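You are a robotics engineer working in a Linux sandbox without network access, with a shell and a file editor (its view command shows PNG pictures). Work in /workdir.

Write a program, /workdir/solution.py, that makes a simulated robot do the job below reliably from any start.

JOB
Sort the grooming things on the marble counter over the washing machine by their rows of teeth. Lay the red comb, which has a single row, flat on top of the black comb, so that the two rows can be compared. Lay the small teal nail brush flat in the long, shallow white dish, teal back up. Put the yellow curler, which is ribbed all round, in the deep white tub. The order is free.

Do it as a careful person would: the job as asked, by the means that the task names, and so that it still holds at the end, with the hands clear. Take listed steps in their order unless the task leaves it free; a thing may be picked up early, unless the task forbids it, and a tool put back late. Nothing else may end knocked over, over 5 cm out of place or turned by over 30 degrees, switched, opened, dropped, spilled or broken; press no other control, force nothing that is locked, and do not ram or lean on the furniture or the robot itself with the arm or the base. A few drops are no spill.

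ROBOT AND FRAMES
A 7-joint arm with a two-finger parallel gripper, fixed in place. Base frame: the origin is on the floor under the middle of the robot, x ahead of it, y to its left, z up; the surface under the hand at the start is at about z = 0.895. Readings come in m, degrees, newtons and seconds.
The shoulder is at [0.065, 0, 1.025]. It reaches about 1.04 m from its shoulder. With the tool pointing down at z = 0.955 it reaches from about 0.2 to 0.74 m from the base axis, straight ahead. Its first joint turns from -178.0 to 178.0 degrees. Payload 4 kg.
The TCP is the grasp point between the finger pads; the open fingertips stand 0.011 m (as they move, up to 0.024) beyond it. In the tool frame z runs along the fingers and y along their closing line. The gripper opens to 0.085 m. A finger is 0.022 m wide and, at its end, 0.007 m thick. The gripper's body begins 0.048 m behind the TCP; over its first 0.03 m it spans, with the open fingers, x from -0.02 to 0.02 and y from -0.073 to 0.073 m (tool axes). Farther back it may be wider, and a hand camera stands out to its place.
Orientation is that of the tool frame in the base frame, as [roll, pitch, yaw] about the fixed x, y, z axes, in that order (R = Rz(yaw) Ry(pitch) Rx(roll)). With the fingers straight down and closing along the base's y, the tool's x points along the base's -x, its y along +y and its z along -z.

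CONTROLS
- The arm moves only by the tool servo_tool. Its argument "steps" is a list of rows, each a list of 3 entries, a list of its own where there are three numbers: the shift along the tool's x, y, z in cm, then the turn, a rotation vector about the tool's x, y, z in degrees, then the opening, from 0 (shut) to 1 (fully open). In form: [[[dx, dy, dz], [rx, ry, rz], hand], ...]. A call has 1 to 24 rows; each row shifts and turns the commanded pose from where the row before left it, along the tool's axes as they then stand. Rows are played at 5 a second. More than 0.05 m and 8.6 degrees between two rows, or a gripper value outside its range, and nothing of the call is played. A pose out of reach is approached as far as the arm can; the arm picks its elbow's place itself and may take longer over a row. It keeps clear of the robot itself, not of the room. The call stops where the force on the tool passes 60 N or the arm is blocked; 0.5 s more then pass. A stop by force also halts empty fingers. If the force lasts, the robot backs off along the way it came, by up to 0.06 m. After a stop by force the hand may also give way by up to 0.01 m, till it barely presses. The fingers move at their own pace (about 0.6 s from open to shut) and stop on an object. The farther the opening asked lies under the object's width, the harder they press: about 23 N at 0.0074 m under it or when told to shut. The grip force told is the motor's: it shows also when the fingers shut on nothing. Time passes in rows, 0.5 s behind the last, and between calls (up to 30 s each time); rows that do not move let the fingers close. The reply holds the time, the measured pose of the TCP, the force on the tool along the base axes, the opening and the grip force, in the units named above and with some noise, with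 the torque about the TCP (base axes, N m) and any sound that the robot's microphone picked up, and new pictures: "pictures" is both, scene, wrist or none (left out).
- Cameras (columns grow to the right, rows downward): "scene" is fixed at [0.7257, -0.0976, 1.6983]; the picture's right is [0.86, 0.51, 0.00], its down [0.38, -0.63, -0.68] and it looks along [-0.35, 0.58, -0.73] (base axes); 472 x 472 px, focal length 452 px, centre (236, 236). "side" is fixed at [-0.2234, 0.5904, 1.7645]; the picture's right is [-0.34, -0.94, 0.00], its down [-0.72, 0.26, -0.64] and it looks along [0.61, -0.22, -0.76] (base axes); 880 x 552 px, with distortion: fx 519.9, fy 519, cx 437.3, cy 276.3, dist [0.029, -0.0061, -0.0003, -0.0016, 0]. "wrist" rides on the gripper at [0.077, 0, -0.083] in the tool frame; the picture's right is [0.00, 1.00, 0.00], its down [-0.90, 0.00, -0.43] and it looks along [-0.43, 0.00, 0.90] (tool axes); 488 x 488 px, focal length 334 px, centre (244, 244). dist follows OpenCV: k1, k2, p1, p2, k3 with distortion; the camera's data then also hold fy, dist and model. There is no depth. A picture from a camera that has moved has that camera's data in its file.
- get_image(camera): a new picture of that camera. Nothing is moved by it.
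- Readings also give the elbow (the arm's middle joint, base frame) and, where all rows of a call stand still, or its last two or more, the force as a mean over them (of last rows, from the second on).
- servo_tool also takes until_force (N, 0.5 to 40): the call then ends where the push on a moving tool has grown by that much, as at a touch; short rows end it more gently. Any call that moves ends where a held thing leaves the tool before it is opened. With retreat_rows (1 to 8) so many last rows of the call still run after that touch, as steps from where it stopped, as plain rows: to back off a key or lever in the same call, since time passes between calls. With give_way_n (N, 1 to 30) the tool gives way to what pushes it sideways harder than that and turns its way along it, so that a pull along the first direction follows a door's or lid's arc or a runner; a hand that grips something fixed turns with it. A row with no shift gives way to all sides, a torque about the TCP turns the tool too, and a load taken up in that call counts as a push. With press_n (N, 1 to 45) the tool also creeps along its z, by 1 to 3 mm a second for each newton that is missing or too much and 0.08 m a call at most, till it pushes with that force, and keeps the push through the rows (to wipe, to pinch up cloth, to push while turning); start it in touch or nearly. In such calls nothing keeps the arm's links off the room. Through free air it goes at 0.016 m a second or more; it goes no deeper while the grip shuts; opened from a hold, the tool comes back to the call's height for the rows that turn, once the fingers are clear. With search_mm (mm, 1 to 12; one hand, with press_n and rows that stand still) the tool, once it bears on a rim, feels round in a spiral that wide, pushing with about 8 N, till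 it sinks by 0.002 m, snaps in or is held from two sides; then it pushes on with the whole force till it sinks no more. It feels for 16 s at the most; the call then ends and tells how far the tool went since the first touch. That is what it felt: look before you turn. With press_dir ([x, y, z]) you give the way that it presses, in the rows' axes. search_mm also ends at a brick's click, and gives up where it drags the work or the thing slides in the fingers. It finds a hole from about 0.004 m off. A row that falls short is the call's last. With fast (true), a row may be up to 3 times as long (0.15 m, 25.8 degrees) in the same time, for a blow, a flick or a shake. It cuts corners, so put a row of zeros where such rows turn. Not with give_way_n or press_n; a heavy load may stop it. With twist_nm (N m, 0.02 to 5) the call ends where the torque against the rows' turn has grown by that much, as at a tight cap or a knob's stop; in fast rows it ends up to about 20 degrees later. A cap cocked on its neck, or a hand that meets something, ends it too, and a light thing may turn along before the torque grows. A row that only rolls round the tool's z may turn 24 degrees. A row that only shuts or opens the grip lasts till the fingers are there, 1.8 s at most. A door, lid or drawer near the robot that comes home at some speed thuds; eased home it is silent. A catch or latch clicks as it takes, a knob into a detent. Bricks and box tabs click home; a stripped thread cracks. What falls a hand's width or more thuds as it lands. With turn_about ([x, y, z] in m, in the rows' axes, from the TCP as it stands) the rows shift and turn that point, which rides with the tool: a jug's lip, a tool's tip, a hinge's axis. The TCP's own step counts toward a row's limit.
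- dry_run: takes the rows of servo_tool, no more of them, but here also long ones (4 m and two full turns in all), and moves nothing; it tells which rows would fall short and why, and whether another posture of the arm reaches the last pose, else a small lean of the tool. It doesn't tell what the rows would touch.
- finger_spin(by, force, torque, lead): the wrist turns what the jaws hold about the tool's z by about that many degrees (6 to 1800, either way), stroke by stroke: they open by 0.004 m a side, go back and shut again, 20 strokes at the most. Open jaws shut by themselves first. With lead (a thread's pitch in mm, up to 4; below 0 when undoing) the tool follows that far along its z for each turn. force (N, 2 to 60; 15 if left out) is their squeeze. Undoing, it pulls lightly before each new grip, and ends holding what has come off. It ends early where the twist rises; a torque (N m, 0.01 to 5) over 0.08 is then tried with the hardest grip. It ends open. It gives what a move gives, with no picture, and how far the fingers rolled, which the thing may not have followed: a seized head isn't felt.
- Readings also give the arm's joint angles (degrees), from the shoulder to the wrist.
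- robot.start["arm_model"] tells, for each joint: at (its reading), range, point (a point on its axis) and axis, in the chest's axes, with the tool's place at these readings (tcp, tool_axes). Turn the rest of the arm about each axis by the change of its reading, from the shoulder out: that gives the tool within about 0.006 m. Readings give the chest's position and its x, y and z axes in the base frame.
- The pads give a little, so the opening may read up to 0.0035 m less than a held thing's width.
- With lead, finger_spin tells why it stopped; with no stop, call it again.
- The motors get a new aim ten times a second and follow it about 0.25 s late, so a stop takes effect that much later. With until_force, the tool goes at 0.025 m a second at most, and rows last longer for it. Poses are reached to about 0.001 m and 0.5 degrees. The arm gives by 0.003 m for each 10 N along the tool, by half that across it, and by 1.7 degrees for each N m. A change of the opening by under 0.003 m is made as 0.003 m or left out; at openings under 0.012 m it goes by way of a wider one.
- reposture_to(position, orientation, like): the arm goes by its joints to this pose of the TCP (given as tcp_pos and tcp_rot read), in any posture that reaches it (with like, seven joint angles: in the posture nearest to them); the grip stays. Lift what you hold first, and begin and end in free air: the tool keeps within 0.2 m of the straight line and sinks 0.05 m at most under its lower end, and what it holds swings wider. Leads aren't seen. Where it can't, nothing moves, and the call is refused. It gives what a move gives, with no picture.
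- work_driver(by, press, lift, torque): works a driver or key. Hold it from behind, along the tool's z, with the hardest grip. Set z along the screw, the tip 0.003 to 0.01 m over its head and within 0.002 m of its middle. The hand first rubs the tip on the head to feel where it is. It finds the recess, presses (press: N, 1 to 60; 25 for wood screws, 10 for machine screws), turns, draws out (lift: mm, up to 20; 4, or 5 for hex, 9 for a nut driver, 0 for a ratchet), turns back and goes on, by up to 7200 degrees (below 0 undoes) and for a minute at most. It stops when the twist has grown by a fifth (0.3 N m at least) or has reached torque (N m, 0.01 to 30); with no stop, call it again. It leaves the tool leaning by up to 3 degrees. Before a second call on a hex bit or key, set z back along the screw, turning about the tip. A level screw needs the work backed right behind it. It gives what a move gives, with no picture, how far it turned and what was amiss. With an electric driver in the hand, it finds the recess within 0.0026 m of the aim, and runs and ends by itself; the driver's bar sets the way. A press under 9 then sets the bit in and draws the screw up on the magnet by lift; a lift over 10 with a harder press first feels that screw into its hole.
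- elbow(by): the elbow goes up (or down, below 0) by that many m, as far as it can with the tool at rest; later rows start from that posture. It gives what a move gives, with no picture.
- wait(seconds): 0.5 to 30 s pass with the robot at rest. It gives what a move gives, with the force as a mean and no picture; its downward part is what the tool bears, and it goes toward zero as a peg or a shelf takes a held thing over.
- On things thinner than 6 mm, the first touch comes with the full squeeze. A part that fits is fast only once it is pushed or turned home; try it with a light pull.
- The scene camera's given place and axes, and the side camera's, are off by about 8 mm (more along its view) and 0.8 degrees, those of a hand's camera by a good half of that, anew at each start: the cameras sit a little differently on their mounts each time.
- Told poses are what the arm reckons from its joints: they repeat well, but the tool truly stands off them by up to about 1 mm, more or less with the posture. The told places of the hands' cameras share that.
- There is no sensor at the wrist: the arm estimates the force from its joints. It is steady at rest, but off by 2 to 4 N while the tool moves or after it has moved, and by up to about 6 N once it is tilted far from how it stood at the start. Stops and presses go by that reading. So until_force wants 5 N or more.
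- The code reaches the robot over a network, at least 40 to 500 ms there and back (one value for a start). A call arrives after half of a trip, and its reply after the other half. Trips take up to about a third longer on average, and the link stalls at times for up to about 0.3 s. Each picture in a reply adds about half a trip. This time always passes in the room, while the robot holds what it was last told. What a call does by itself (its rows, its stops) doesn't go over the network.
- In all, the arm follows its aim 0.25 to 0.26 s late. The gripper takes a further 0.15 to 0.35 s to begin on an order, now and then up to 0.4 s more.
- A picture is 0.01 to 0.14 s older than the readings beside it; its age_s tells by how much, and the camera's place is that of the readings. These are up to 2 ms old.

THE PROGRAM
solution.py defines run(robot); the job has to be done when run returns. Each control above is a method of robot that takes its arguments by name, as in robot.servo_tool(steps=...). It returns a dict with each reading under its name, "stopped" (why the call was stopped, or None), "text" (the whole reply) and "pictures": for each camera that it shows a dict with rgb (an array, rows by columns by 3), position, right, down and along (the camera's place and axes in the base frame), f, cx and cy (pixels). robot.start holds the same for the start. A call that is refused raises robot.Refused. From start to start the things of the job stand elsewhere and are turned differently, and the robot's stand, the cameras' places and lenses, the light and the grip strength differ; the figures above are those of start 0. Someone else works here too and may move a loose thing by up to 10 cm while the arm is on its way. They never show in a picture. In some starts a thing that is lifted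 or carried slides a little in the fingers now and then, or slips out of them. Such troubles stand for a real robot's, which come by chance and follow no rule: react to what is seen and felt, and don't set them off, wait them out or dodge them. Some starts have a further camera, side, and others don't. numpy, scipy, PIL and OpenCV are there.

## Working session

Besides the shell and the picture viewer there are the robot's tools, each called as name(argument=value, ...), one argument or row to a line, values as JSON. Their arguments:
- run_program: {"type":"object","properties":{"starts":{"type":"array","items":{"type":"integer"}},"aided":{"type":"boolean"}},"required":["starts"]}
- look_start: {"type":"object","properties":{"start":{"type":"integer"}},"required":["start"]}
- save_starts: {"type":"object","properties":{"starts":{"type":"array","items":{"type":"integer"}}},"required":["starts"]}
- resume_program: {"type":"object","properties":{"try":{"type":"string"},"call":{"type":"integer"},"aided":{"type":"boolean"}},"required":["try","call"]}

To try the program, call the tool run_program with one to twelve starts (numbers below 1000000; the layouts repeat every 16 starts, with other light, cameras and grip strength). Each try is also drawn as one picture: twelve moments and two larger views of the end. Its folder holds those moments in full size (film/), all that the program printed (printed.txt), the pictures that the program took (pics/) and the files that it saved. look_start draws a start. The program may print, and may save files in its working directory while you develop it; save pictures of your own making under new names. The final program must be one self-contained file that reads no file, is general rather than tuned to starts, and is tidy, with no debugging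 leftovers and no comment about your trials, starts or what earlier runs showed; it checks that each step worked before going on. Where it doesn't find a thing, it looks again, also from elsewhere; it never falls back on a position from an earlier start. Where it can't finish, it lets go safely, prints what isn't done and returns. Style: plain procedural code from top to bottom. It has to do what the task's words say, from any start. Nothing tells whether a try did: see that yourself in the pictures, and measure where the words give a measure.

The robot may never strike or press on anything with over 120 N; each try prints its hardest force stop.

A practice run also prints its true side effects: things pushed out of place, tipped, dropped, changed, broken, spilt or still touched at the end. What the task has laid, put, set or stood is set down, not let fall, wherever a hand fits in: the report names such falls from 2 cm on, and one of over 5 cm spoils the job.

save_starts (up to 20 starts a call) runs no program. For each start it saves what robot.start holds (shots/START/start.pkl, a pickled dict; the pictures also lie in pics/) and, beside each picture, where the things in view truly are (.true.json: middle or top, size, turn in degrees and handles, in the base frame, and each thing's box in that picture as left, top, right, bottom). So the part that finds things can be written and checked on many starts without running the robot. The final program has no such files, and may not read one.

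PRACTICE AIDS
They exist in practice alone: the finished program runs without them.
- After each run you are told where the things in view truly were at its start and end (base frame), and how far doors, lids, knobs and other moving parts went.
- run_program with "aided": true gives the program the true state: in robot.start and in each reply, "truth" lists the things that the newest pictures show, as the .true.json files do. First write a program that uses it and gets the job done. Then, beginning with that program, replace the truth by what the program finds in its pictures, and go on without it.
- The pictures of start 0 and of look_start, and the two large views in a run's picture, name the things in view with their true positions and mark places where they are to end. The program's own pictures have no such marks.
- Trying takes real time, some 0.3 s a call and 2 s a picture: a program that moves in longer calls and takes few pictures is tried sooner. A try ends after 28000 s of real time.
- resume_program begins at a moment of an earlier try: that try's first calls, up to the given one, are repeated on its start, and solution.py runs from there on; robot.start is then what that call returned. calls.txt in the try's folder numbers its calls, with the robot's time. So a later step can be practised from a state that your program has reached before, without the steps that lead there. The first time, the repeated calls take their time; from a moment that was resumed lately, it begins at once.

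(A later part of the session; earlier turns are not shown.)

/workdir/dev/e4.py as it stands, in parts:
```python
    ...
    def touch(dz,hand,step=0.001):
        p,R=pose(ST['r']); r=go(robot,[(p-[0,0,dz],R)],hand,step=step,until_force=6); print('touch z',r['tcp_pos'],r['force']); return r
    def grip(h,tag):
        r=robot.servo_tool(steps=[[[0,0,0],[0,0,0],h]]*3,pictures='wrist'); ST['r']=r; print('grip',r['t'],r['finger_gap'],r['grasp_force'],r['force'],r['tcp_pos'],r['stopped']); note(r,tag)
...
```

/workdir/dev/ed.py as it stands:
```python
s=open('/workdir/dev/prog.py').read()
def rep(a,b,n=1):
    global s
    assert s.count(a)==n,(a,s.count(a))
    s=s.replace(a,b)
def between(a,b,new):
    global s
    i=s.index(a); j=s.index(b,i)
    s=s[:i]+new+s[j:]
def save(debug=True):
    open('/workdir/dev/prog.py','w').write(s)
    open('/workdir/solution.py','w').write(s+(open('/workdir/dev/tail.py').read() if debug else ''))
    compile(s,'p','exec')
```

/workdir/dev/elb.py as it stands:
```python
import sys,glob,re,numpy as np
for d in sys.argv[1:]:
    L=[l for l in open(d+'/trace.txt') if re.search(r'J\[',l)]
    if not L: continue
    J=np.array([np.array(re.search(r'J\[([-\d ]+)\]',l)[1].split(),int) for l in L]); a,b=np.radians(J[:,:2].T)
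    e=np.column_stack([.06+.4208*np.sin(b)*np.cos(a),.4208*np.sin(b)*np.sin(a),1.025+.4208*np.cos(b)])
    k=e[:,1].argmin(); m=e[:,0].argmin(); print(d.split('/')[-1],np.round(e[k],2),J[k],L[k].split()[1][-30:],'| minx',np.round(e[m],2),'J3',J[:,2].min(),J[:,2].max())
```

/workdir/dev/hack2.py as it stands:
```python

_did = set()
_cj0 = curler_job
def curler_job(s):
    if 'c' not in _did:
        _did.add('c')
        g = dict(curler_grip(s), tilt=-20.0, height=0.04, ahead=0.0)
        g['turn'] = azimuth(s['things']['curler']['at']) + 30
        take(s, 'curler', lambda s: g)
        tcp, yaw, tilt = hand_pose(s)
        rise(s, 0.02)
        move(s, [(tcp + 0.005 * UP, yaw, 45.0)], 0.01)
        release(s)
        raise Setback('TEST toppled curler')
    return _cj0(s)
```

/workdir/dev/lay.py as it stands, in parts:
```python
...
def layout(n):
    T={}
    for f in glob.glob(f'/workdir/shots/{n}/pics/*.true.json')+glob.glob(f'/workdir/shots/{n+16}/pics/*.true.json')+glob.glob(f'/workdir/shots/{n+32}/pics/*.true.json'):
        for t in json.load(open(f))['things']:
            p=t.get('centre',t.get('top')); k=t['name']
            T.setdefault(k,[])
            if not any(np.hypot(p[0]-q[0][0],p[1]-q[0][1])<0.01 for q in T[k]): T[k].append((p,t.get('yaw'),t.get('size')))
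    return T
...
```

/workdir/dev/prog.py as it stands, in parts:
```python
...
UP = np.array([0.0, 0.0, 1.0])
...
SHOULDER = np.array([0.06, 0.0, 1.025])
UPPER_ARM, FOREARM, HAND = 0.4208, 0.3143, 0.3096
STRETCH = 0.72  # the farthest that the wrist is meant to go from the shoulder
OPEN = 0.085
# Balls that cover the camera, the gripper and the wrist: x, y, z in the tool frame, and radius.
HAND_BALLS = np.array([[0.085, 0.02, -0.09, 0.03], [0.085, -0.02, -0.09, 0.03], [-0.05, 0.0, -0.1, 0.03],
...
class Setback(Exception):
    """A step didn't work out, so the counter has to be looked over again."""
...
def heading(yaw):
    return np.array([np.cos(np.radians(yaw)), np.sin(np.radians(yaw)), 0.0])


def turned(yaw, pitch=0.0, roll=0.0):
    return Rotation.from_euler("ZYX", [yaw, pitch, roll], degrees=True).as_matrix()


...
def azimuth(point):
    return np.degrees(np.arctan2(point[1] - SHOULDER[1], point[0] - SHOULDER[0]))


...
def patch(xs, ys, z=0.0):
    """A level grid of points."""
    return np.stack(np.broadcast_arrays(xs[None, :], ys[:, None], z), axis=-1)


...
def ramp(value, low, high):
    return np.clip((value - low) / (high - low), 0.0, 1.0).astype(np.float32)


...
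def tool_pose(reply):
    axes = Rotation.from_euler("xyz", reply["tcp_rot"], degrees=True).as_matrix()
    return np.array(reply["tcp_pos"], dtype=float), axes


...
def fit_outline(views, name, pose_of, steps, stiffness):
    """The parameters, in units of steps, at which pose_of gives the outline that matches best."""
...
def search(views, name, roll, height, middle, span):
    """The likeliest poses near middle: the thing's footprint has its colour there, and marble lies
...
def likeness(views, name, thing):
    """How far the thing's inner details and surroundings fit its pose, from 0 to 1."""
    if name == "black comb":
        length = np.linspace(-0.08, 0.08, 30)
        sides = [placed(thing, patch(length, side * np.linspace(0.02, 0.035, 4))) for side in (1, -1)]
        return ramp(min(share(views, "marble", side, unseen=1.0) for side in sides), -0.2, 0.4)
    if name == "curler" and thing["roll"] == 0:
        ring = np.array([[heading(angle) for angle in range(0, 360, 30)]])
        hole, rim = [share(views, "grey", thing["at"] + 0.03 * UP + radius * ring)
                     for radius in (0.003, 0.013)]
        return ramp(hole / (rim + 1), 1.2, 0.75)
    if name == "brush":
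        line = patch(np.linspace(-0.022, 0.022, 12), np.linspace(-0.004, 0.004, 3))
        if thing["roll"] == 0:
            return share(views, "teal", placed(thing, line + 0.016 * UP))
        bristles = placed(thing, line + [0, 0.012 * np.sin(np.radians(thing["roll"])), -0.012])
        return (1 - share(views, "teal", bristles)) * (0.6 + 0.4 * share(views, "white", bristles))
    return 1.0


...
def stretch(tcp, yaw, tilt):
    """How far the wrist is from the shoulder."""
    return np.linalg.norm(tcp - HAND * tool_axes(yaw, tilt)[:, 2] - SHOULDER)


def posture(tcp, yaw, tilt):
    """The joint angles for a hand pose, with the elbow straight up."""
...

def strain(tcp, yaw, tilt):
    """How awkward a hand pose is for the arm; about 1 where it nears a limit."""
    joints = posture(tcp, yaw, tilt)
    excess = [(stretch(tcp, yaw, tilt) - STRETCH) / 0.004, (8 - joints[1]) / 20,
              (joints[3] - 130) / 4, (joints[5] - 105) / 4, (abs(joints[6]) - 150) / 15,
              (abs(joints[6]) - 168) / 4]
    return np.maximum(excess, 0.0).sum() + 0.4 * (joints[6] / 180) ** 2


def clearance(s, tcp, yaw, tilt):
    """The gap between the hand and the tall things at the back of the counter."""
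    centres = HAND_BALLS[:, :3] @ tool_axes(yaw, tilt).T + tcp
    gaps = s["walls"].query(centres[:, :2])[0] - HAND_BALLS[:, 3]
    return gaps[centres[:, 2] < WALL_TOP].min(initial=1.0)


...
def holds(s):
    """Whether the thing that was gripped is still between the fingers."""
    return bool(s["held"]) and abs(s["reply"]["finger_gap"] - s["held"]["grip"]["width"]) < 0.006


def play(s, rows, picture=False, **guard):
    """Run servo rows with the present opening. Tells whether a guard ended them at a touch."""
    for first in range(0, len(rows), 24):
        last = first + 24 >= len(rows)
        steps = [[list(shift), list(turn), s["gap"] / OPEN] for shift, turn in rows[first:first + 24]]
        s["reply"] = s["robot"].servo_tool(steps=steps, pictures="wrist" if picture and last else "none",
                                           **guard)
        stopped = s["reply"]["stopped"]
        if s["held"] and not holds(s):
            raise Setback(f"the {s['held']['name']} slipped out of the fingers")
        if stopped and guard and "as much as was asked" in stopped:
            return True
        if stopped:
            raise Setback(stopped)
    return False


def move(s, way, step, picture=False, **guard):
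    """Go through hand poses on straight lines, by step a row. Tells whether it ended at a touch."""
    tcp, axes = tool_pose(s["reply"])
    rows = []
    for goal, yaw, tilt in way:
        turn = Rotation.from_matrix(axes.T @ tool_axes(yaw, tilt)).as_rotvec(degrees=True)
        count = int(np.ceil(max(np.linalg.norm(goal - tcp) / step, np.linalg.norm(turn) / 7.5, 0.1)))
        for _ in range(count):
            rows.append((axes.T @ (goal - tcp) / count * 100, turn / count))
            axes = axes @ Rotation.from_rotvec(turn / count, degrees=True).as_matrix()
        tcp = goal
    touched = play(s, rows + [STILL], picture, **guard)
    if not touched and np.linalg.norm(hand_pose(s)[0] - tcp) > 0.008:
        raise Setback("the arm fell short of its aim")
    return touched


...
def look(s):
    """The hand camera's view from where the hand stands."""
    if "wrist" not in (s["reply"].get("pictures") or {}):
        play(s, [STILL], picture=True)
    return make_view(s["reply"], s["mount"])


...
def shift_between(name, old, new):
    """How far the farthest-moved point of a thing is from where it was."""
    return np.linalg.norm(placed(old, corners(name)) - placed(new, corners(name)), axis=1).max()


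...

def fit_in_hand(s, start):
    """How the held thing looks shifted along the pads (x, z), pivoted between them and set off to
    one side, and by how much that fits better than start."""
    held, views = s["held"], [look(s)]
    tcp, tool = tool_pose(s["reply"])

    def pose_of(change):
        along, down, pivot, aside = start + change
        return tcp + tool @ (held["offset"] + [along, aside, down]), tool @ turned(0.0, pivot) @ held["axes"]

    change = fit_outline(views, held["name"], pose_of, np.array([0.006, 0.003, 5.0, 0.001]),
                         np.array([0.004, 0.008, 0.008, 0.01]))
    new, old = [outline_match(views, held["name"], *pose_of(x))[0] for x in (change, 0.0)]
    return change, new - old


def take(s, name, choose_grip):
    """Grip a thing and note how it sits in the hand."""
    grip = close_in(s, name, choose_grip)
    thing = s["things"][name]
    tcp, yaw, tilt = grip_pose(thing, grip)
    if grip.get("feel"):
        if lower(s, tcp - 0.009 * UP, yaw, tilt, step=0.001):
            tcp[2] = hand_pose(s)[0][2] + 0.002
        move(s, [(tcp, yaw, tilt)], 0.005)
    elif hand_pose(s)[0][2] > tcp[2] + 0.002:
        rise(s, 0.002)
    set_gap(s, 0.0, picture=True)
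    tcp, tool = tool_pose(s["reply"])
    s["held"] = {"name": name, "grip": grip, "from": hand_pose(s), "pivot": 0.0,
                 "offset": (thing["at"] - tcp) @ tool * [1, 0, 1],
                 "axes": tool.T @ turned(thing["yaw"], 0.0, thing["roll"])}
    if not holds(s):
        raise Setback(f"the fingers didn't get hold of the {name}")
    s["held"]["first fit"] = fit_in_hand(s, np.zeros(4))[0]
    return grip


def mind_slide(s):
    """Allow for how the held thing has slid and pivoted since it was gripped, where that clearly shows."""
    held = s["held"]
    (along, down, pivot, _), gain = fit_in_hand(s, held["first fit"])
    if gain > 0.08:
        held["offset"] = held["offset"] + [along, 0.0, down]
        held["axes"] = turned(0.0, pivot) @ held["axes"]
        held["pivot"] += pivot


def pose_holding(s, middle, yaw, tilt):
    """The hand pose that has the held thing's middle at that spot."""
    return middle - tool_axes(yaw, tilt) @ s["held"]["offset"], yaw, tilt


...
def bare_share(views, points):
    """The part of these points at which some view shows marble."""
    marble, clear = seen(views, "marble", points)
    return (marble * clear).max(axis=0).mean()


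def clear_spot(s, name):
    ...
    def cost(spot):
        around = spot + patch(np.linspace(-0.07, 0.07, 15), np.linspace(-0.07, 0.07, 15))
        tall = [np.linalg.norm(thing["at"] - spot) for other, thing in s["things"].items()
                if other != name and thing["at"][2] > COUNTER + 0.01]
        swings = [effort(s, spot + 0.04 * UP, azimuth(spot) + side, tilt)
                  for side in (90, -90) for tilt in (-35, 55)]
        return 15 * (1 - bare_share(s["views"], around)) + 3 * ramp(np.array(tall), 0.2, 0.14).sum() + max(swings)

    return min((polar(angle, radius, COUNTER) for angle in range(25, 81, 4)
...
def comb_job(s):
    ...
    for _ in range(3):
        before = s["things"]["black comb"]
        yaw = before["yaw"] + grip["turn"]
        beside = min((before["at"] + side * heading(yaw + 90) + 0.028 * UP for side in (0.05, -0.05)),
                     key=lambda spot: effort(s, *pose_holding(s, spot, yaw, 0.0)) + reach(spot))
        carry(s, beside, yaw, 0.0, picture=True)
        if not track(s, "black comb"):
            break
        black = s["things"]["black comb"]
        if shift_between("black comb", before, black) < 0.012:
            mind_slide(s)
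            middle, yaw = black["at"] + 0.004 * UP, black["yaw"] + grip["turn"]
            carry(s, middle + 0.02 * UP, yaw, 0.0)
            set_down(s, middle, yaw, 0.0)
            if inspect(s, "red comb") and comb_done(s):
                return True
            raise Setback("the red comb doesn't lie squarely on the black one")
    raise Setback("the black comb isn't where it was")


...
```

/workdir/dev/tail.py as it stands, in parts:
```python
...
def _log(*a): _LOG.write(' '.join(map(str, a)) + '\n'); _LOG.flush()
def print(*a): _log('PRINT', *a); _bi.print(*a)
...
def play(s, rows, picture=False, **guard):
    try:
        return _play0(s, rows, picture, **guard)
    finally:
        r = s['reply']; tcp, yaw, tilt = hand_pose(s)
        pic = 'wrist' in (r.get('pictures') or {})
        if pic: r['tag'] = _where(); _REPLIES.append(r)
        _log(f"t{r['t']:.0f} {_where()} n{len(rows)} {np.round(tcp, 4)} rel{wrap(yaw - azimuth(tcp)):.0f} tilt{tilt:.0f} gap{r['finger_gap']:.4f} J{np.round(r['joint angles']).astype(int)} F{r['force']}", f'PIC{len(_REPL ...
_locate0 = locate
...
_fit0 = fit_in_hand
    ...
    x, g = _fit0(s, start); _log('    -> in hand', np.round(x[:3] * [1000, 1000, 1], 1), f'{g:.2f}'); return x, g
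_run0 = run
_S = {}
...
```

View /tmp/m.png

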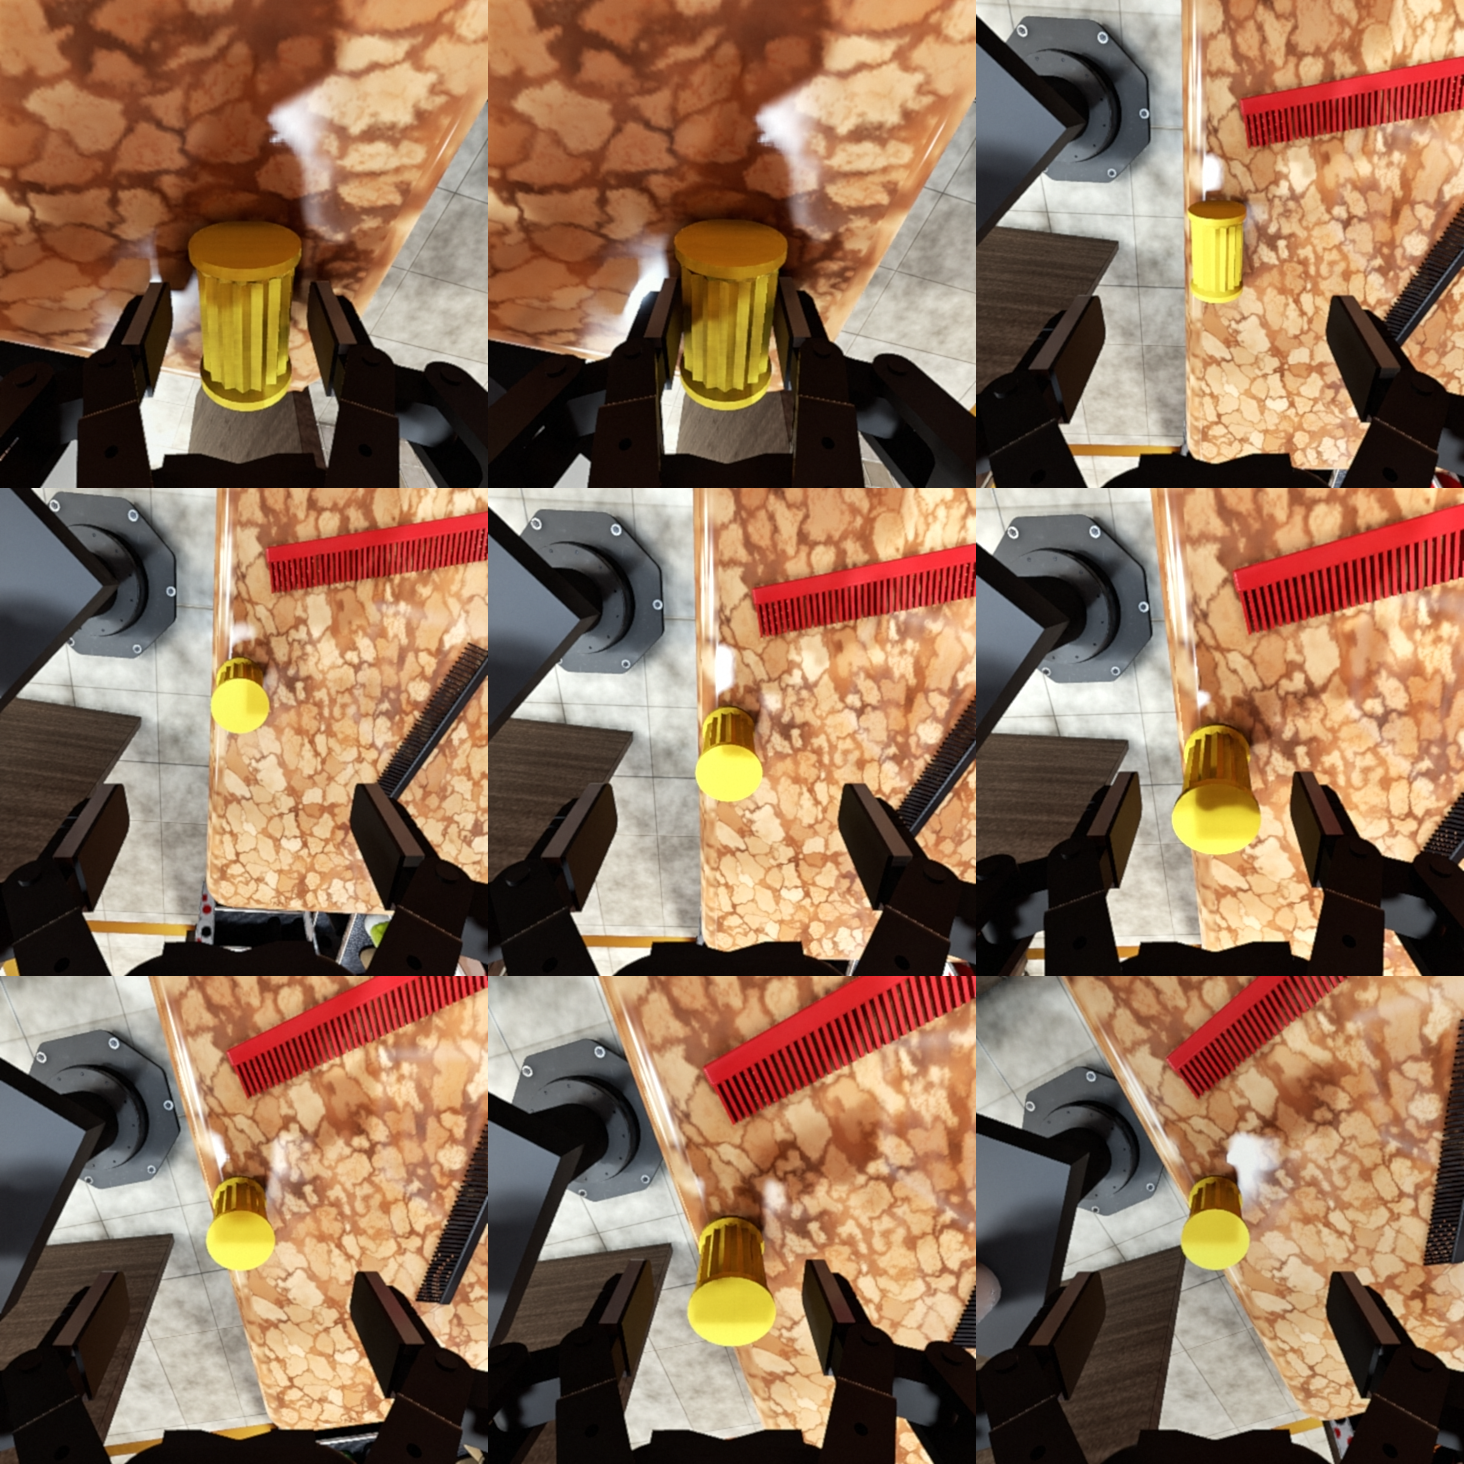

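```bash
cd /workdir; cat > /tmp/v.py <<'E'
import sys,numpy as np,glob,re,collections
sys.path.insert(0,'dev'); import lay
E=collections.defaultdict(list)
for d in sorted(glob.glob('runs/00[89]*/trace.txt')+glob.glob('runs/01[34]*/trace.txt')):
    n=int(re.search(r'start(\d+)',d)[1]); C=lay.layout(n%16)['comb']; last=''
    for l in open(d):
        if l.startswith('t'): last=l
        m=re.search(r'-> (red|black) comb \[([\d. ]+)\] yaw([-\d.]+) .* s([\d.]+)',l)
        if m:
            p=np.array(m[2].split(),float); c=min(C,key=lambda c:np.linalg.norm(p-c[0][:2]))
            if np.linalg.norm(p-c[0][:2])>.012 or (m[1]=='red' and c is max(C,key=lambda c:c[0][0])): continue
            a=np.radians(float(m[3])); e=(p-c[0][:2])*1000
            z=float(re.search(r'\[([\d. ]+)\]',last)[1].split()[2])
            tag=last.split()[1].split('>'); tag='survey' if 'survey' in tag else 'inspect' if 'inspect' in tag else 'carry' if 'carry' in tag else f'z{z:.2f}'
            E[m[1],tag].append((e@[np.cos(a),np.sin(a)],e@[-np.sin(a),np.cos(a)]))
for k,v in sorted(E.items()):
    v=np.array(v); print(k,len(v),'rms',np.round(np.sqrt((v**2).mean(0)),1),'max',np.round(abs(v).max(0),1))
E
python3 /tmp/v.py;  grep -E "comb" runs/014_start53/trace.txt | grep -E "^ |set_gap" | cut -c1-110 | sed 's/  */ /g' | tail -12
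```

```text
('black', 'carry') 15 rms [1.7 1.4] max [4.6 2.4]
('black', 'inspect') 17 rms [0.7 1.2] max [1.4 1.8]
('black', 'survey') 41 rms [1.  1.4] max [2.1 2.5]
('red', 'inspect') 16 rms [1.  1.4] max [1.9 3.3]
('red', 'survey') 37 rms [0.7 1.2] max [2.  3.7]
('red', 'z0.92') 15 rms [1.1 3.2] max [ 2.4 11.2]
('red', 'z0.97') 16 rms [1.3 1.3] max [2.9 3.4]
('red', 'z1.02') 16 rms [1.3 1.4] max [2.6 3.4]
 -> red comb [0.3432 0.1938] yaw-159.4 roll0 m0.68 s5.71 1.7s
 -> black comb [0.4973 0.1894] yaw-109.9 roll0 m0.55 s4.00 1.8s
 -> black comb [0.4973 0.1892] yaw-110.0 roll0 m0.79 s0.95 0.3s
 -> red comb [0.343 0.1938] yaw-159.5 roll0 m0.81 s1.00 0.3s
 -> red comb [0.3431 0.1931] yaw-159.6 roll0 m0.85 s1.00 0.3s
 -> red comb [0.3423 0.193 ] yaw-159.7 roll0 m0.86 s0.87 0.3s
 -> red comb [0.3438 0.1933] yaw-159.7 roll0 m0.81 s0.76 0.3s
t274 comb_job>take>set_gap n3 [0.3147 0.183 0.9182] rel-15 tilt0 gap0.0300 J[ 32 11 -4 121 1 48 -15] F[2
 -> black comb [0.4974 0.1917] yaw-110.4 roll0 m0.80 s0.64 0.3s
t286 comb_job>set_down>release>set_gap n3 [0.4872 0.1648 0.922 ] rel49 tilt0 gap0.0379 J[14 28 -9 95 4 58 45]
 -> red comb [0.4988 0.1943] yaw-110.5 roll0 m0.82 s1.00 0.3s
 -> red comb [0.4993 0.1938] yaw-110.2 roll0 m0.69 s3.26 1.7s
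```

```bash
cd /workdir/dev; cat > /tmp/e.py <<'E'
import sys; sys.path.insert(0,'/workdir/dev')
from ed import *
between('''    if name == "curler" and thing["roll"] == 0:
        ring''','''    if name == "brush":
        line''','')
between("def fit_in_hand(","def take(",'''def fit_in_hand(s, start):
    """How the held thing looks, against start: shifted along the pads (x, z), pivoted between them
    and set off to one side."""
    held = s["held"]
    tcp, tool = tool_pose(s["reply"])

    def pose_of(change):
        along, down, pivot, aside = start + change
        return tcp + tool @ (held["offset"] + [along, aside, down]), tool @ turned(0.0, pivot) @ held["axes"]

    return fit_outline([look(s)], held["name"], pose_of, np.array([0.006, 0.003, 5.0, 0.001]),
                       np.array([0.004, 0.008, 0.008, 0.01]))


''')
rep("fit_in_hand(s, np.zeros(4))[0]","fit_in_hand(s, np.zeros(4))")
between("def mind_slide(","def pose_holding(",'''def mind_slide(s):
    """Allow for how the held thing has slid and pivoted since it was gripped."""
    held = s["held"]
    along, down, pivot, _ = fit_in_hand(s, held["first fit"])
    if np.hypot(along, down) > 0.005 or abs(pivot) > 7:  # less is the fit's own scatter
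        held["offset"] = held["offset"] + [along, 0.0, down]
        held["axes"] = turned(0.0, pivot) @ held["axes"]
        held["pivot"] += pivot


''')
rep('''        black = s["things"]["black comb"]
        if shift_between("black comb", before, black) < 0.012:
            mind_slide(s)
            middle, yaw = black["at"] + 0.004 * UP, black["yaw"] + grip["turn"]
''','''        if shift_between("black comb", before, s["things"]["black comb"]) < 0.008:
            s["things"]["black comb"] = before  # that look was the clearer one
            mind_slide(s)
            middle = before["at"] + 0.004 * UP
''')
rep("patch(np.linspace(-0.07, 0.07, 15), np.linspace(-0.07, 0.07, 15))","patch(*[np.linspace(-0.05, 0.05, 15)] * 2)")
rep('''        return 15 * (1 - bare_share(s["views"], around)) + 3 * ramp(np.array(tall), 0.2, 0.14).sum() + max(swings)
''','''        crowding = 60 * (1 - bare_share(s["views"], around)) + 3 * ramp(np.array(tall), 0.2, 0.14).sum()
        return crowding + max(swings)
''')
between("def play(","def move(",'''def rows_for_elbow(s, rows):
    """How many of the rows can be run before the elbow might swing out to the door. An elbow that
    has drifted that way is first put upright."""
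    swing = np.cumsum([np.linalg.norm(shift) / 200 + np.linalg.norm(turn) / 300 for shift, turn in rows])
    tcp, axes = tool_pose(s["reply"])
    drift = (s["reply"]["elbow"] - SHOULDER) @ heading(azimuth(tcp - HAND * axes[:, 2]) - 90)
    if drift > 0.05 and s["reply"]["elbow"][1] - min(swing[-1], 0.15) < DOOR_SIDE:
        s["reply"] = s["robot"].elbow(by=0.15)
    return max(3, np.searchsorted(swing, s["reply"]["elbow"][1] - DOOR_SIDE, side="right"))


def play(s, rows, picture=False, **guard):
    """Run servo rows with the present opening. Tells whether a guard ended them at a touch."""
    while rows:
        count = 24 if guard else rows_for_elbow(s, rows[:24])
        steps = [[list(shift), list(turn), s["gap"] / OPEN] for shift, turn in rows[:count]]
        rows = rows[count:]
        s["reply"] = s["robot"].servo_tool(steps=steps, pictures="wrist" if picture and not rows else "none",
                                           **guard)
        stopped = s["reply"]["stopped"]
        if s["held"] and not holds(s):
            raise Setback(f"the {s['held']['name']} slipped out of the fingers")
        if stopped and guard and "as much as was asked" in stopped:
            return True
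        if stopped:
            raise Setback(stopped)
    return False


''')
rep('''OPEN = 0.085
''','''DOOR_SIDE = -0.08  # the elbow stays to the left of this y, clear of the open door
OPEN = 0.085
''')
save()
E
python3 /tmp/e.py; python3 - <<'E'
s=open('/workdir/dev/tail.py').read()
a=s.index("def fit_in_hand(s, start):"); b=s.index("_run0 = run")
s=s[:a]+'''def fit_in_hand(s, start):
    x = _fit0(s, start); _log('    -> in hand', np.round(x[:3] * [1000, 1000, 1], 1)); return x
_rfe0 = rows_for_elbow
def rows_for_elbow(s, rows):
    r0 = s['reply']; n = _rfe0(s, rows); r = s['reply']
    if r is not r0: _log('    elbow', r0['elbow'], '->', r['elbow'], f"dt{r['t'] - r0['t']:.1f} dtcp{np.linalg.norm(np.subtract(r['tcp_pos'], r0['tcp_pos'])):.4f} J[{' '.join(str(round(j)) for j in r0['joint angles'])}]", r['stopped'] or '')
    return n
'''+s[b:]
s=s.replace("_log(f\"t{r['t']","_log(f\"t{r['t']")
open('/workdir/dev/tail.py','w').write(s)
E
cd ..; python3 -c "
import pickle; r=pickle.load(open('shots/1/start.pkl','rb')); print(r.keys()); print(r['elbow'])"; cat dev/prog.py dev/tail.py dev/hack2.py > solution.py
```

```text
dict_keys(['stopped', 'text', 't', 'tcp_pos', 'tcp_rot', 'force', 'ft_torque', 'finger_gap', 'grasp_force', 'joint angles', 'elbow', 'chest position', 'chest axes', 'pictures', 'arm_model'])
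[0.079, 0.0171, 1.4451]
```

run_program(
  starts=[51],
)

```text
start 51: the program ran to its end; ended at 368 s after 147 calls; force stops 0; side effects: door was changed; picture: runs/015_start51/film.png
truly, at the start (base frame, m): comb middle [0.311, 0.433, 0.897], turned 58.0 degrees; comb middle [0.458, 0.382, 0.897], turned -62.0 degrees; bench nail brush middle [0.178, 0.447, 0.911], turned -81.0 degrees; wax disc dish top [0.218, 0.673, 0.899], turned -45.0 degrees; hair curler middle [0.423, 0.255, 0.925], turned -1.0 degrees; white plastic tub top [0.725, 0.533, 0.899], turned -45.0 degrees; cotton wool ball middle [0.39, 0.494, 0.902]; washing machine programme dial middle [0.34, 0.261, 0.757], turned to 0.0 degrees (shut 0.0, open 270.0); washing machine half load key middle [0.175, 0.432, 0.768], slid to -0.0 (shut 0.0, open 0.004)
truly, at the end (base frame, m): comb middle [0.458, 0.383, 0.901], turned -61.0 degrees; comb middle [0.458, 0.382, 0.897], turned -62.0 degrees; bench nail brush middle [0.233, 0.657, 0.915], turned 135.0 degrees; wax disc dish top [0.218, 0.673, 0.899], turned -45.0 degrees; hair curler middle [0.711, 0.522, 0.929], turned 45.0 degrees; white plastic tub top [0.726, 0.533, 0.899], turned -45.0 degrees; cotton wool ball middle [0.39, 0.494, 0.902]; washing machine programme dial middle [0.34, 0.261, 0.757], turned to 0.0 degrees (shut 0.0, open 270.0)
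truly, parts that move: washing machine programme dial turns from 0 (shut) to 270 (open) degrees: 0 at the start, 0 to 0 on the way, 0 at the end; washing machine half load key slides from 0 (shut) to 4 (open) mm: -0 at the start, -0 to -0 on the way, -0 at the end; right woven basket lid turns from 0 (shut) to 92 (open) degrees: -0 at the start, -0 to -0 on the way, -0 at the end; towel radiator return valve turns from 0 (shut) to 180 (open) degrees: 180 at the start, 180 to 180 on the way, 180 at the end; washing machine door turns from 0 (shut) to 125 (open) degrees: 0 at the start, 0 to 0 on the way, 0 at the end
Setback: TEST toppled curler
All three things are in their places.
```

```bash
cd /workdir; grep -E "elbow" runs/015_start51/trace.txt | cut -c1-150 | head -30; python3 dev/elb.py runs/015_start51; grep -E "^t" runs/015_start51/trace.txt | awk '{print}' | cut -c1-140 | sed 's/  */ /g; s/curler_job>//g' | sed -n '11,22p;36,62p'
```

```text
    elbow [0.1781, -0.049, 1.426] -> [0.1659, -0.0281, 1.4309] dt1.3 dtcp0.0002 J[-19 18 -50 118 -11 26 47] 
    elbow [0.2129, -0.134, 1.393] -> [0.1729, -0.0458, 1.4268] dt2.8 dtcp0.0002 J[-39 30 -69 130 -36 6 81] 
    elbow [0.1729, -0.0458, 1.4268] -> [0.1631, -0.0142, 1.433] dt1.6 dtcp0.0002 J[-19 17 -38 130 -79 23 122] 
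    elbow [0.1661, 0.047, 1.4291] -> [0.1431, 0.053, 1.4341] dt1.7 dtcp0.0002 J[28 17 -52 46 32 97 -28] 
015_start51 [ 0.22 -0.13  1.39] [-39  30 -69 130 -36   6  81] curler_job | minx [-0.07  0.32  1.27] J3 -69 37
t56 take>set_gap n3 [0.4257 0.2612 0.9564] rel29 tilt-20 gap0.0372 J[ 28 40 -25 74 21 90 11] F[0.4, 1.3, 0.4] PIC8 
t58 rise n3 [0.4258 0.2609 0.9764] rel29 tilt-20 gap0.0369 J[ 28 38 -25 72 20 93 12] F[1.4, 0.8, -2.0] 
t63 curler_job n10 [0.4256 0.2618 0.9616] rel29 tilt45 gap0.0369 J[-39 30 -69 130 -36 6 81] F[-3.1, -0.5, -2.7] 
t67 release>set_gap n3 [0.4257 0.2619 0.9615] rel29 tilt45 gap0.0455 J[-19 17 -38 130 -79 23 122] F[-2.0, 0.6, -2.2] 
t71 release>rise n7 [0.426 0.2614 1.0415] rel30 tilt45 gap0.0455 J[ -4 4 -17 122 -59 39 95] F[-2.5, 0.6, -3.1] 
t72 let_go>release>set_gap n3 [0.426 0.2614 1.0414] rel30 tilt45 gap0.0536 J[ -4 4 -17 122 -60 39 95] F[-2.5, 0.6, -3.1] 
t74 let_go>release>rise n7 [0.4264 0.2609 1.1221] rel30 tilt45 gap0.0536 J[ -4 -2 -16 111 -48 51 78] F[-2.4, 1.3, -2.9] 
t82 survey>travel n21 [0.3428 0.2834 1.1797] rel100 tilt0 gap0.0536 J[ 23 15 -30 67 7 100 93] F[1.4, 0.1, -0.9] 
t87 survey>travel n7 [0.3753 0.246 1.1801] rel115 tilt0 gap0.0853 J[ 38 12 1 68 0 100 116] F[1.6, 1.3, -0.1] PIC9 
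t93 survey>travel n21 [0.1431 0.4726 1.3095] rel15 tilt20 gap0.0853 J[ 77 16 2 41 -7 104 17] F[-0.4, -3.0, -2.4] PIC10 
t96 survey>travel n13 [0.3025 0.4377 1.33 ] rel15 tilt22 gap0.0853 J[ 59 20 6 31 -11 108 17] F[-0.4, 0.1, -1.5] PIC11 
t99 survey>travel n13 [0.4433 0.3216 1.3297] rel15 tilt30 gap0.0853 J[ 41 11 12 48 -14 93 21] F[-2.5, 0.8, -1.5] PIC12 
t160 set_upright>set_down>release>rise n7 [0.2531 0.5045 1.0054] rel90 tilt0 gap0.0460 J[ 57 36 -23 67 13 80 81] 
t161 set_upright>inspect>travel n4 [0.2531 0.504 1.0409] rel90 tilt0 gap0.0848 J[ 57 35 -23 62 13 86 81] F[2.0, 
t170 set_upright>take>close_in>travel n32 [0.2736 0.4959 1.0242] rel-88 tilt0 gap0.0848 J[ 76 33 17 66 -9 82 -81]
t173 set_upright>take>close_in>lower n11 [0.2743 0.4966 0.9752] rel-86 tilt-0 gap0.0601 J[ 75 35 16 72 -10 75 -79]
t175 set_upright>take>close_in n6 [0.2736 0.4967 0.9759] rel-87 tilt-35 gap0.0601 J[ 51 42 4 68 -35 86 -60] F[0.9
t178 set_upright>take>close_in>lower n12 [0.2725 0.4968 0.9253] rel-87 tilt-35 gap0.0601 J[ 51 45 5 72 -36 80 -56
t180 set_upright>take>set_gap n3 [0.2726 0.4968 0.9257] rel-87 tilt-35 gap0.0380 J[ 51 45 5 72 -36 80 -56] F[-1.1
t182 set_upright>rise n4 [0.2729 0.4964 0.955 ] rel-87 tilt-35 gap0.0380 J[ 51 43 5 70 -35 84 -58] F[2.0, 0.7, -0
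t186 set_upright n14 [0.2395 0.5093 0.9692] rel-91 tilt55 gap0.0380 J[ 112 53 36 69 24 82 -112] F[2.5, -0.3,
t187 set_upright>set_down>lower n4 [0.2384 0.5086 0.9552] rel-91 tilt55 gap0.0380 J[ 113 54 36 70 24 80 -114
t190 set_upright>set_down>lower n15 [0.2384 0.5088 0.946 ] rel-90 tilt55 gap0.0380 J[ 113 55 36 71 24 79 -11
t192 set_upright>set_down>release>set_gap n3 [0.2384 0.5088 0.946 ] rel-90 tilt55 gap0.0463 J[ 113 55 36 71 24
t194 set_upright>set_down>release>rise n7 [0.2391 0.5088 1.0261] rel-90 tilt55 gap0.0463 J[ 113 49 37 66 26 
t197 set_upright>inspect>travel n11 [0.251 0.5043 1.0668] rel-90 tilt-0 gap0.0853 J[ 80 33 21 59 -11 90 -82] F[1.
t202 take>close_in>travel n20 [0.2468 0.499 1.0624] rel0 tilt35 gap0.0853 J[ 71 9 2 104 -2 32 2] F[-1.3, -0.5
t205 take>close_in>lower n11 [0.2463 0.499 1.0132] rel1 tilt35 gap0.0603 J[ 70 12 1 110 -2 22 3] F[-2.3, -1.3,
t207 take>close_in n2 [0.2464 0.5003 1.0126] rel0 tilt35 gap0.0603 J[ 70 12 1 110 -1 22 2] F[-3.2, -0.2, 0.4] 
t209 take>close_in>lower n11 [0.2465 0.5004 0.9627] rel0 tilt35 gap0.0603 J[ 70 17 0 115 -2 13 2] F[-0.1, -0.9,
t212 take>set_gap n3 [0.2462 0.4999 0.9631] rel0 tilt35 gap0.0359 J[ 70 17 1 115 -2 13 2] F[0.2, 0.2, 2.3] PIC2
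t219 carry n28 [0.6071 0.4376 0.9847] rel7 tilt35 gap0.0359 J[35 35 -1 80 -9 31 16] F[-1.9, -0.8, -2.5] PIC29 
t222 curler_job n12 [0.7092 0.5187 1.0546] rel7 tilt35 gap0.0359 J[38 55 4 28 -9 63 11] F[-2.8, 0.0, -2.4] PIC30 
t224 curler_job n2 [0.7073 0.5172 1.0527] rel7 tilt35 gap0.0359 J[38 54 4 30 -9 62 11] F[-1.8, 1.3, -1.4] 
t228 set_down>lower n17 [0.7083 0.5179 0.9732] rel7 tilt35 gap0.0359 J[37 54 2 44 -9 48 13] F[0.7, 0.7, 0.1] 
t231 set_down>lower n15 [0.7077 0.518 0.9674] rel7 tilt35 gap0.0359 J[37 54 2 45 -9 46 13] F[-1.4, 0.8, 0.7] stoppe
t232 set_down>release>set_gap n3 [0.7078 0.518 0.9674] rel7 tilt35 gap0.0439 J[37 54 2 45 -9 46 13] F[-1.2, 0.7, -0.
t234 set_down>release>rise n7 [0.7076 0.5178 1.0462] rel7 tilt35 gap0.0439 J[37 54 3 32 -8 60 11] F[-1.6, 0.3, -0.5] 
t236 inspect_tub>travel n2 [0.7076 0.5176 1.0466] rel7 tilt35 gap0.0601 J[37 54 3 32 -8 60 11] F[-1.3, 0.3, -0.4] 
```

```bash
cd /workdir/dev; cat > /tmp/e.py <<'E'
import sys; sys.path.insert(0,'/workdir/dev')
from ed import *
between("def strain(","def clearance(",'''def strain(tcp, yaw, tilt):
    """How awkward a hand pose is for the arm; about 1 where it nears a limit, a straight wrist or
    the door."""
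    swing, lift, _, bend, _, wrist, roll = posture(tcp, yaw, tilt)
    excess = [(stretch(tcp, yaw, tilt) - STRETCH) / 0.004, (28 - swing) / 15, (8 - lift) / 20,
              (bend - 130) / 4, (wrist - 105) / 4, (35 - wrist) / 15, (abs(roll) - 150) / 15,
              (abs(roll) - 168) / 4]
    return np.maximum(excess, 0.0).sum() + 0.4 * (roll / 180) ** 2


''')
rep("DOOR_SIDE = -0.08","DOOR_SIDE = -0.06")
rep("return max(3, np.searchsorted","return max(2, np.searchsorted")
save()
E
python3 /tmp/e.py; cd ..; cat >> dev/mc.py <<'E'
            J=np.array([x[3] for x in R]); print('   J min',np.round(J.min(0)),'max',np.round(J.max(0)),'tilt>least',np.round(np.percentile([x[8] for x in R],[10,50,90])))
E
OMP_NUM_THREADS=1 python3 dev/mc.py 300
```

```text
curler 300 hit 0 far 0 bad 1
    0.001 tub st 2 0.459 [ 13  28   0 104 -61  47 110] uv 0.69 -0.14 [-0.1  0. ] rel 46 tilt 44
   J min [  13.    6.    0.   48.  -67.   28. -148.] max [ 89.  53.   0. 129.  79.  89. 148.] tilt>least [14. 26. 38.]
red comb 300 hit 0 far 0 bad 0
   J min [  17.    1.    0.   61.   -0.   46. -156.] max [ 80.  46.   0. 132.   0.  73. 167.] tilt>least [0. 0. 0.]
brush 300 hit 1 far 0 bad 1
    -0.046 basket st 1 0.697 [58 56  0 38  0 87 28] uv 0.64 0.11 [0.05 0.  ] rel 28 tilt 0.0
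   J min [  50.    8.    0.   26.  -26.   19. -168.] max [102.  61.   0. 121.  44.  93. 164.] tilt>least [0. 0. 0.]
```

```bash
cd /workdir; ls; ls dev; wc -l dev/prog.py solution.py; cat dev/ed.py; cat dev/tail.py
```

```text
dev
pics
runs
shots
solution.py
start0
base.py
brief.py
cal.pkl
cal.py
col.py
e1.py
e2.py
e3.py
e4.py
ed.py
elb.py
hack1.py
hack2.py
hist.py
inhand.py
lay.py
mc.py
mont.py
p1.py
p2.py
prog.py
quiet.py
t1.py
t2.py
t3.py
t4.py
t5.py
t6.py
t7.py
t8.py
t9.py
tail.py
tri.py
  1172 dev/prog.py
  1215 solution.py
  2387 total
s=open('/workdir/dev/prog.py').read()
def rep(a,b,n=1):
    global s
    assert s.count(a)==n,(a,s.count(a))
    s=s.replace(a,b)
def between(a,b,new):
    global s
    i=s.index(a); j=s.index(b,i)
    s=s[:i]+new+s[j:]
def save(debug=True):
    open('/workdir/dev/prog.py','w').write(s)
    open('/workdir/solution.py','w').write(s+(open('/workdir/dev/tail.py').read() if debug else ''))
    compile(s,'p','exec')


# ---- practice instrumentation (not part of the final program)
import pickle as _pk, time as _tm, traceback as _tb, builtins as _bi
_LOG = open('trace.txt', 'w'); _REPLIES = []
def _log(*a): _LOG.write(' '.join(map(str, a)) + '\n'); _LOG.flush()
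def print(*a): _log('PRINT', *a); _bi.print(*a)
def _where():
    return '>'.join(f.name for f in _tb.extract_stack()[:-2] if f.filename == __file_name and f.name not in ('run', '_run', 'w', 'move', '<module>', 'play', '_play'))
__file_name = _log.__code__.co_filename
_play0 = play
def play(s, rows, picture=False, **guard):
    try:
        return _play0(s, rows, picture, **guard)
    finally:
        r = s['reply']; tcp, yaw, tilt = hand_pose(s)
        pic = 'wrist' in (r.get('pictures') or {})
        if pic: r['tag'] = _where(); _REPLIES.append(r)
        _log(f"t{r['t']:.0f} {_where()} n{len(rows)} {np.round(tcp, 4)} rel{wrap(yaw - azimuth(tcp)):.0f} tilt{tilt:.0f} gap{r['finger_gap']:.4f} J{np.round(r['joint angles']).astype(int)} F{r['force']}", f'PIC{len(_REPLIES) - 1}' * pic, (r['stopped'] or '')[:60])
_locate0 = locate
def locate(s, views, name, middle, span):
    t = _tm.process_time(); th = _locate0(s, views, name, middle, span)
    _log('    ->', name, None if th is None else f"{np.round(th['at'][:2], 4)} yaw{wrap(th['yaw']):.1f} roll{th['roll']} m{th['match']:.2f} s{th['sight']:.2f}", f'{_tm.process_time() - t:.1f}s')
    return th
_fit0 = fit_in_hand
def fit_in_hand(s, start):
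    x = _fit0(s, start); _log('    -> in hand', np.round(x[:3] * [1000, 1000, 1], 1)); return x
_rfe0 = rows_for_elbow
def rows_for_elbow(s, rows):
    r0 = s['reply']; n = _rfe0(s, rows); r = s['reply']
    if r is not r0: _log('    elbow', r0['elbow'], '->', r['elbow'], f"dt{r['t'] - r0['t']:.1f} dtcp{np.linalg.norm(np.subtract(r['tcp_pos'], r0['tcp_pos'])):.4f} J[{' '.join(str(round(j)) for j in r0['joint angles'])}]", r['stopped'] or '')
    return n
_run0 = run
_S = {}
_map0 = map_walls
def map_walls(s, free):
    _S['s'] = s; _map0(s, free); _log('mount', np.round(s['mount'] * 1000, 1), 'free', np.round(free[10:100:5], 2))
def run(robot):
    try:
        _run0(robot)
    finally:
        s = _S['s']
        _pk.dump((_REPLIES, s['mount'], s['free']), open('log2.pkl', 'wb'))
```

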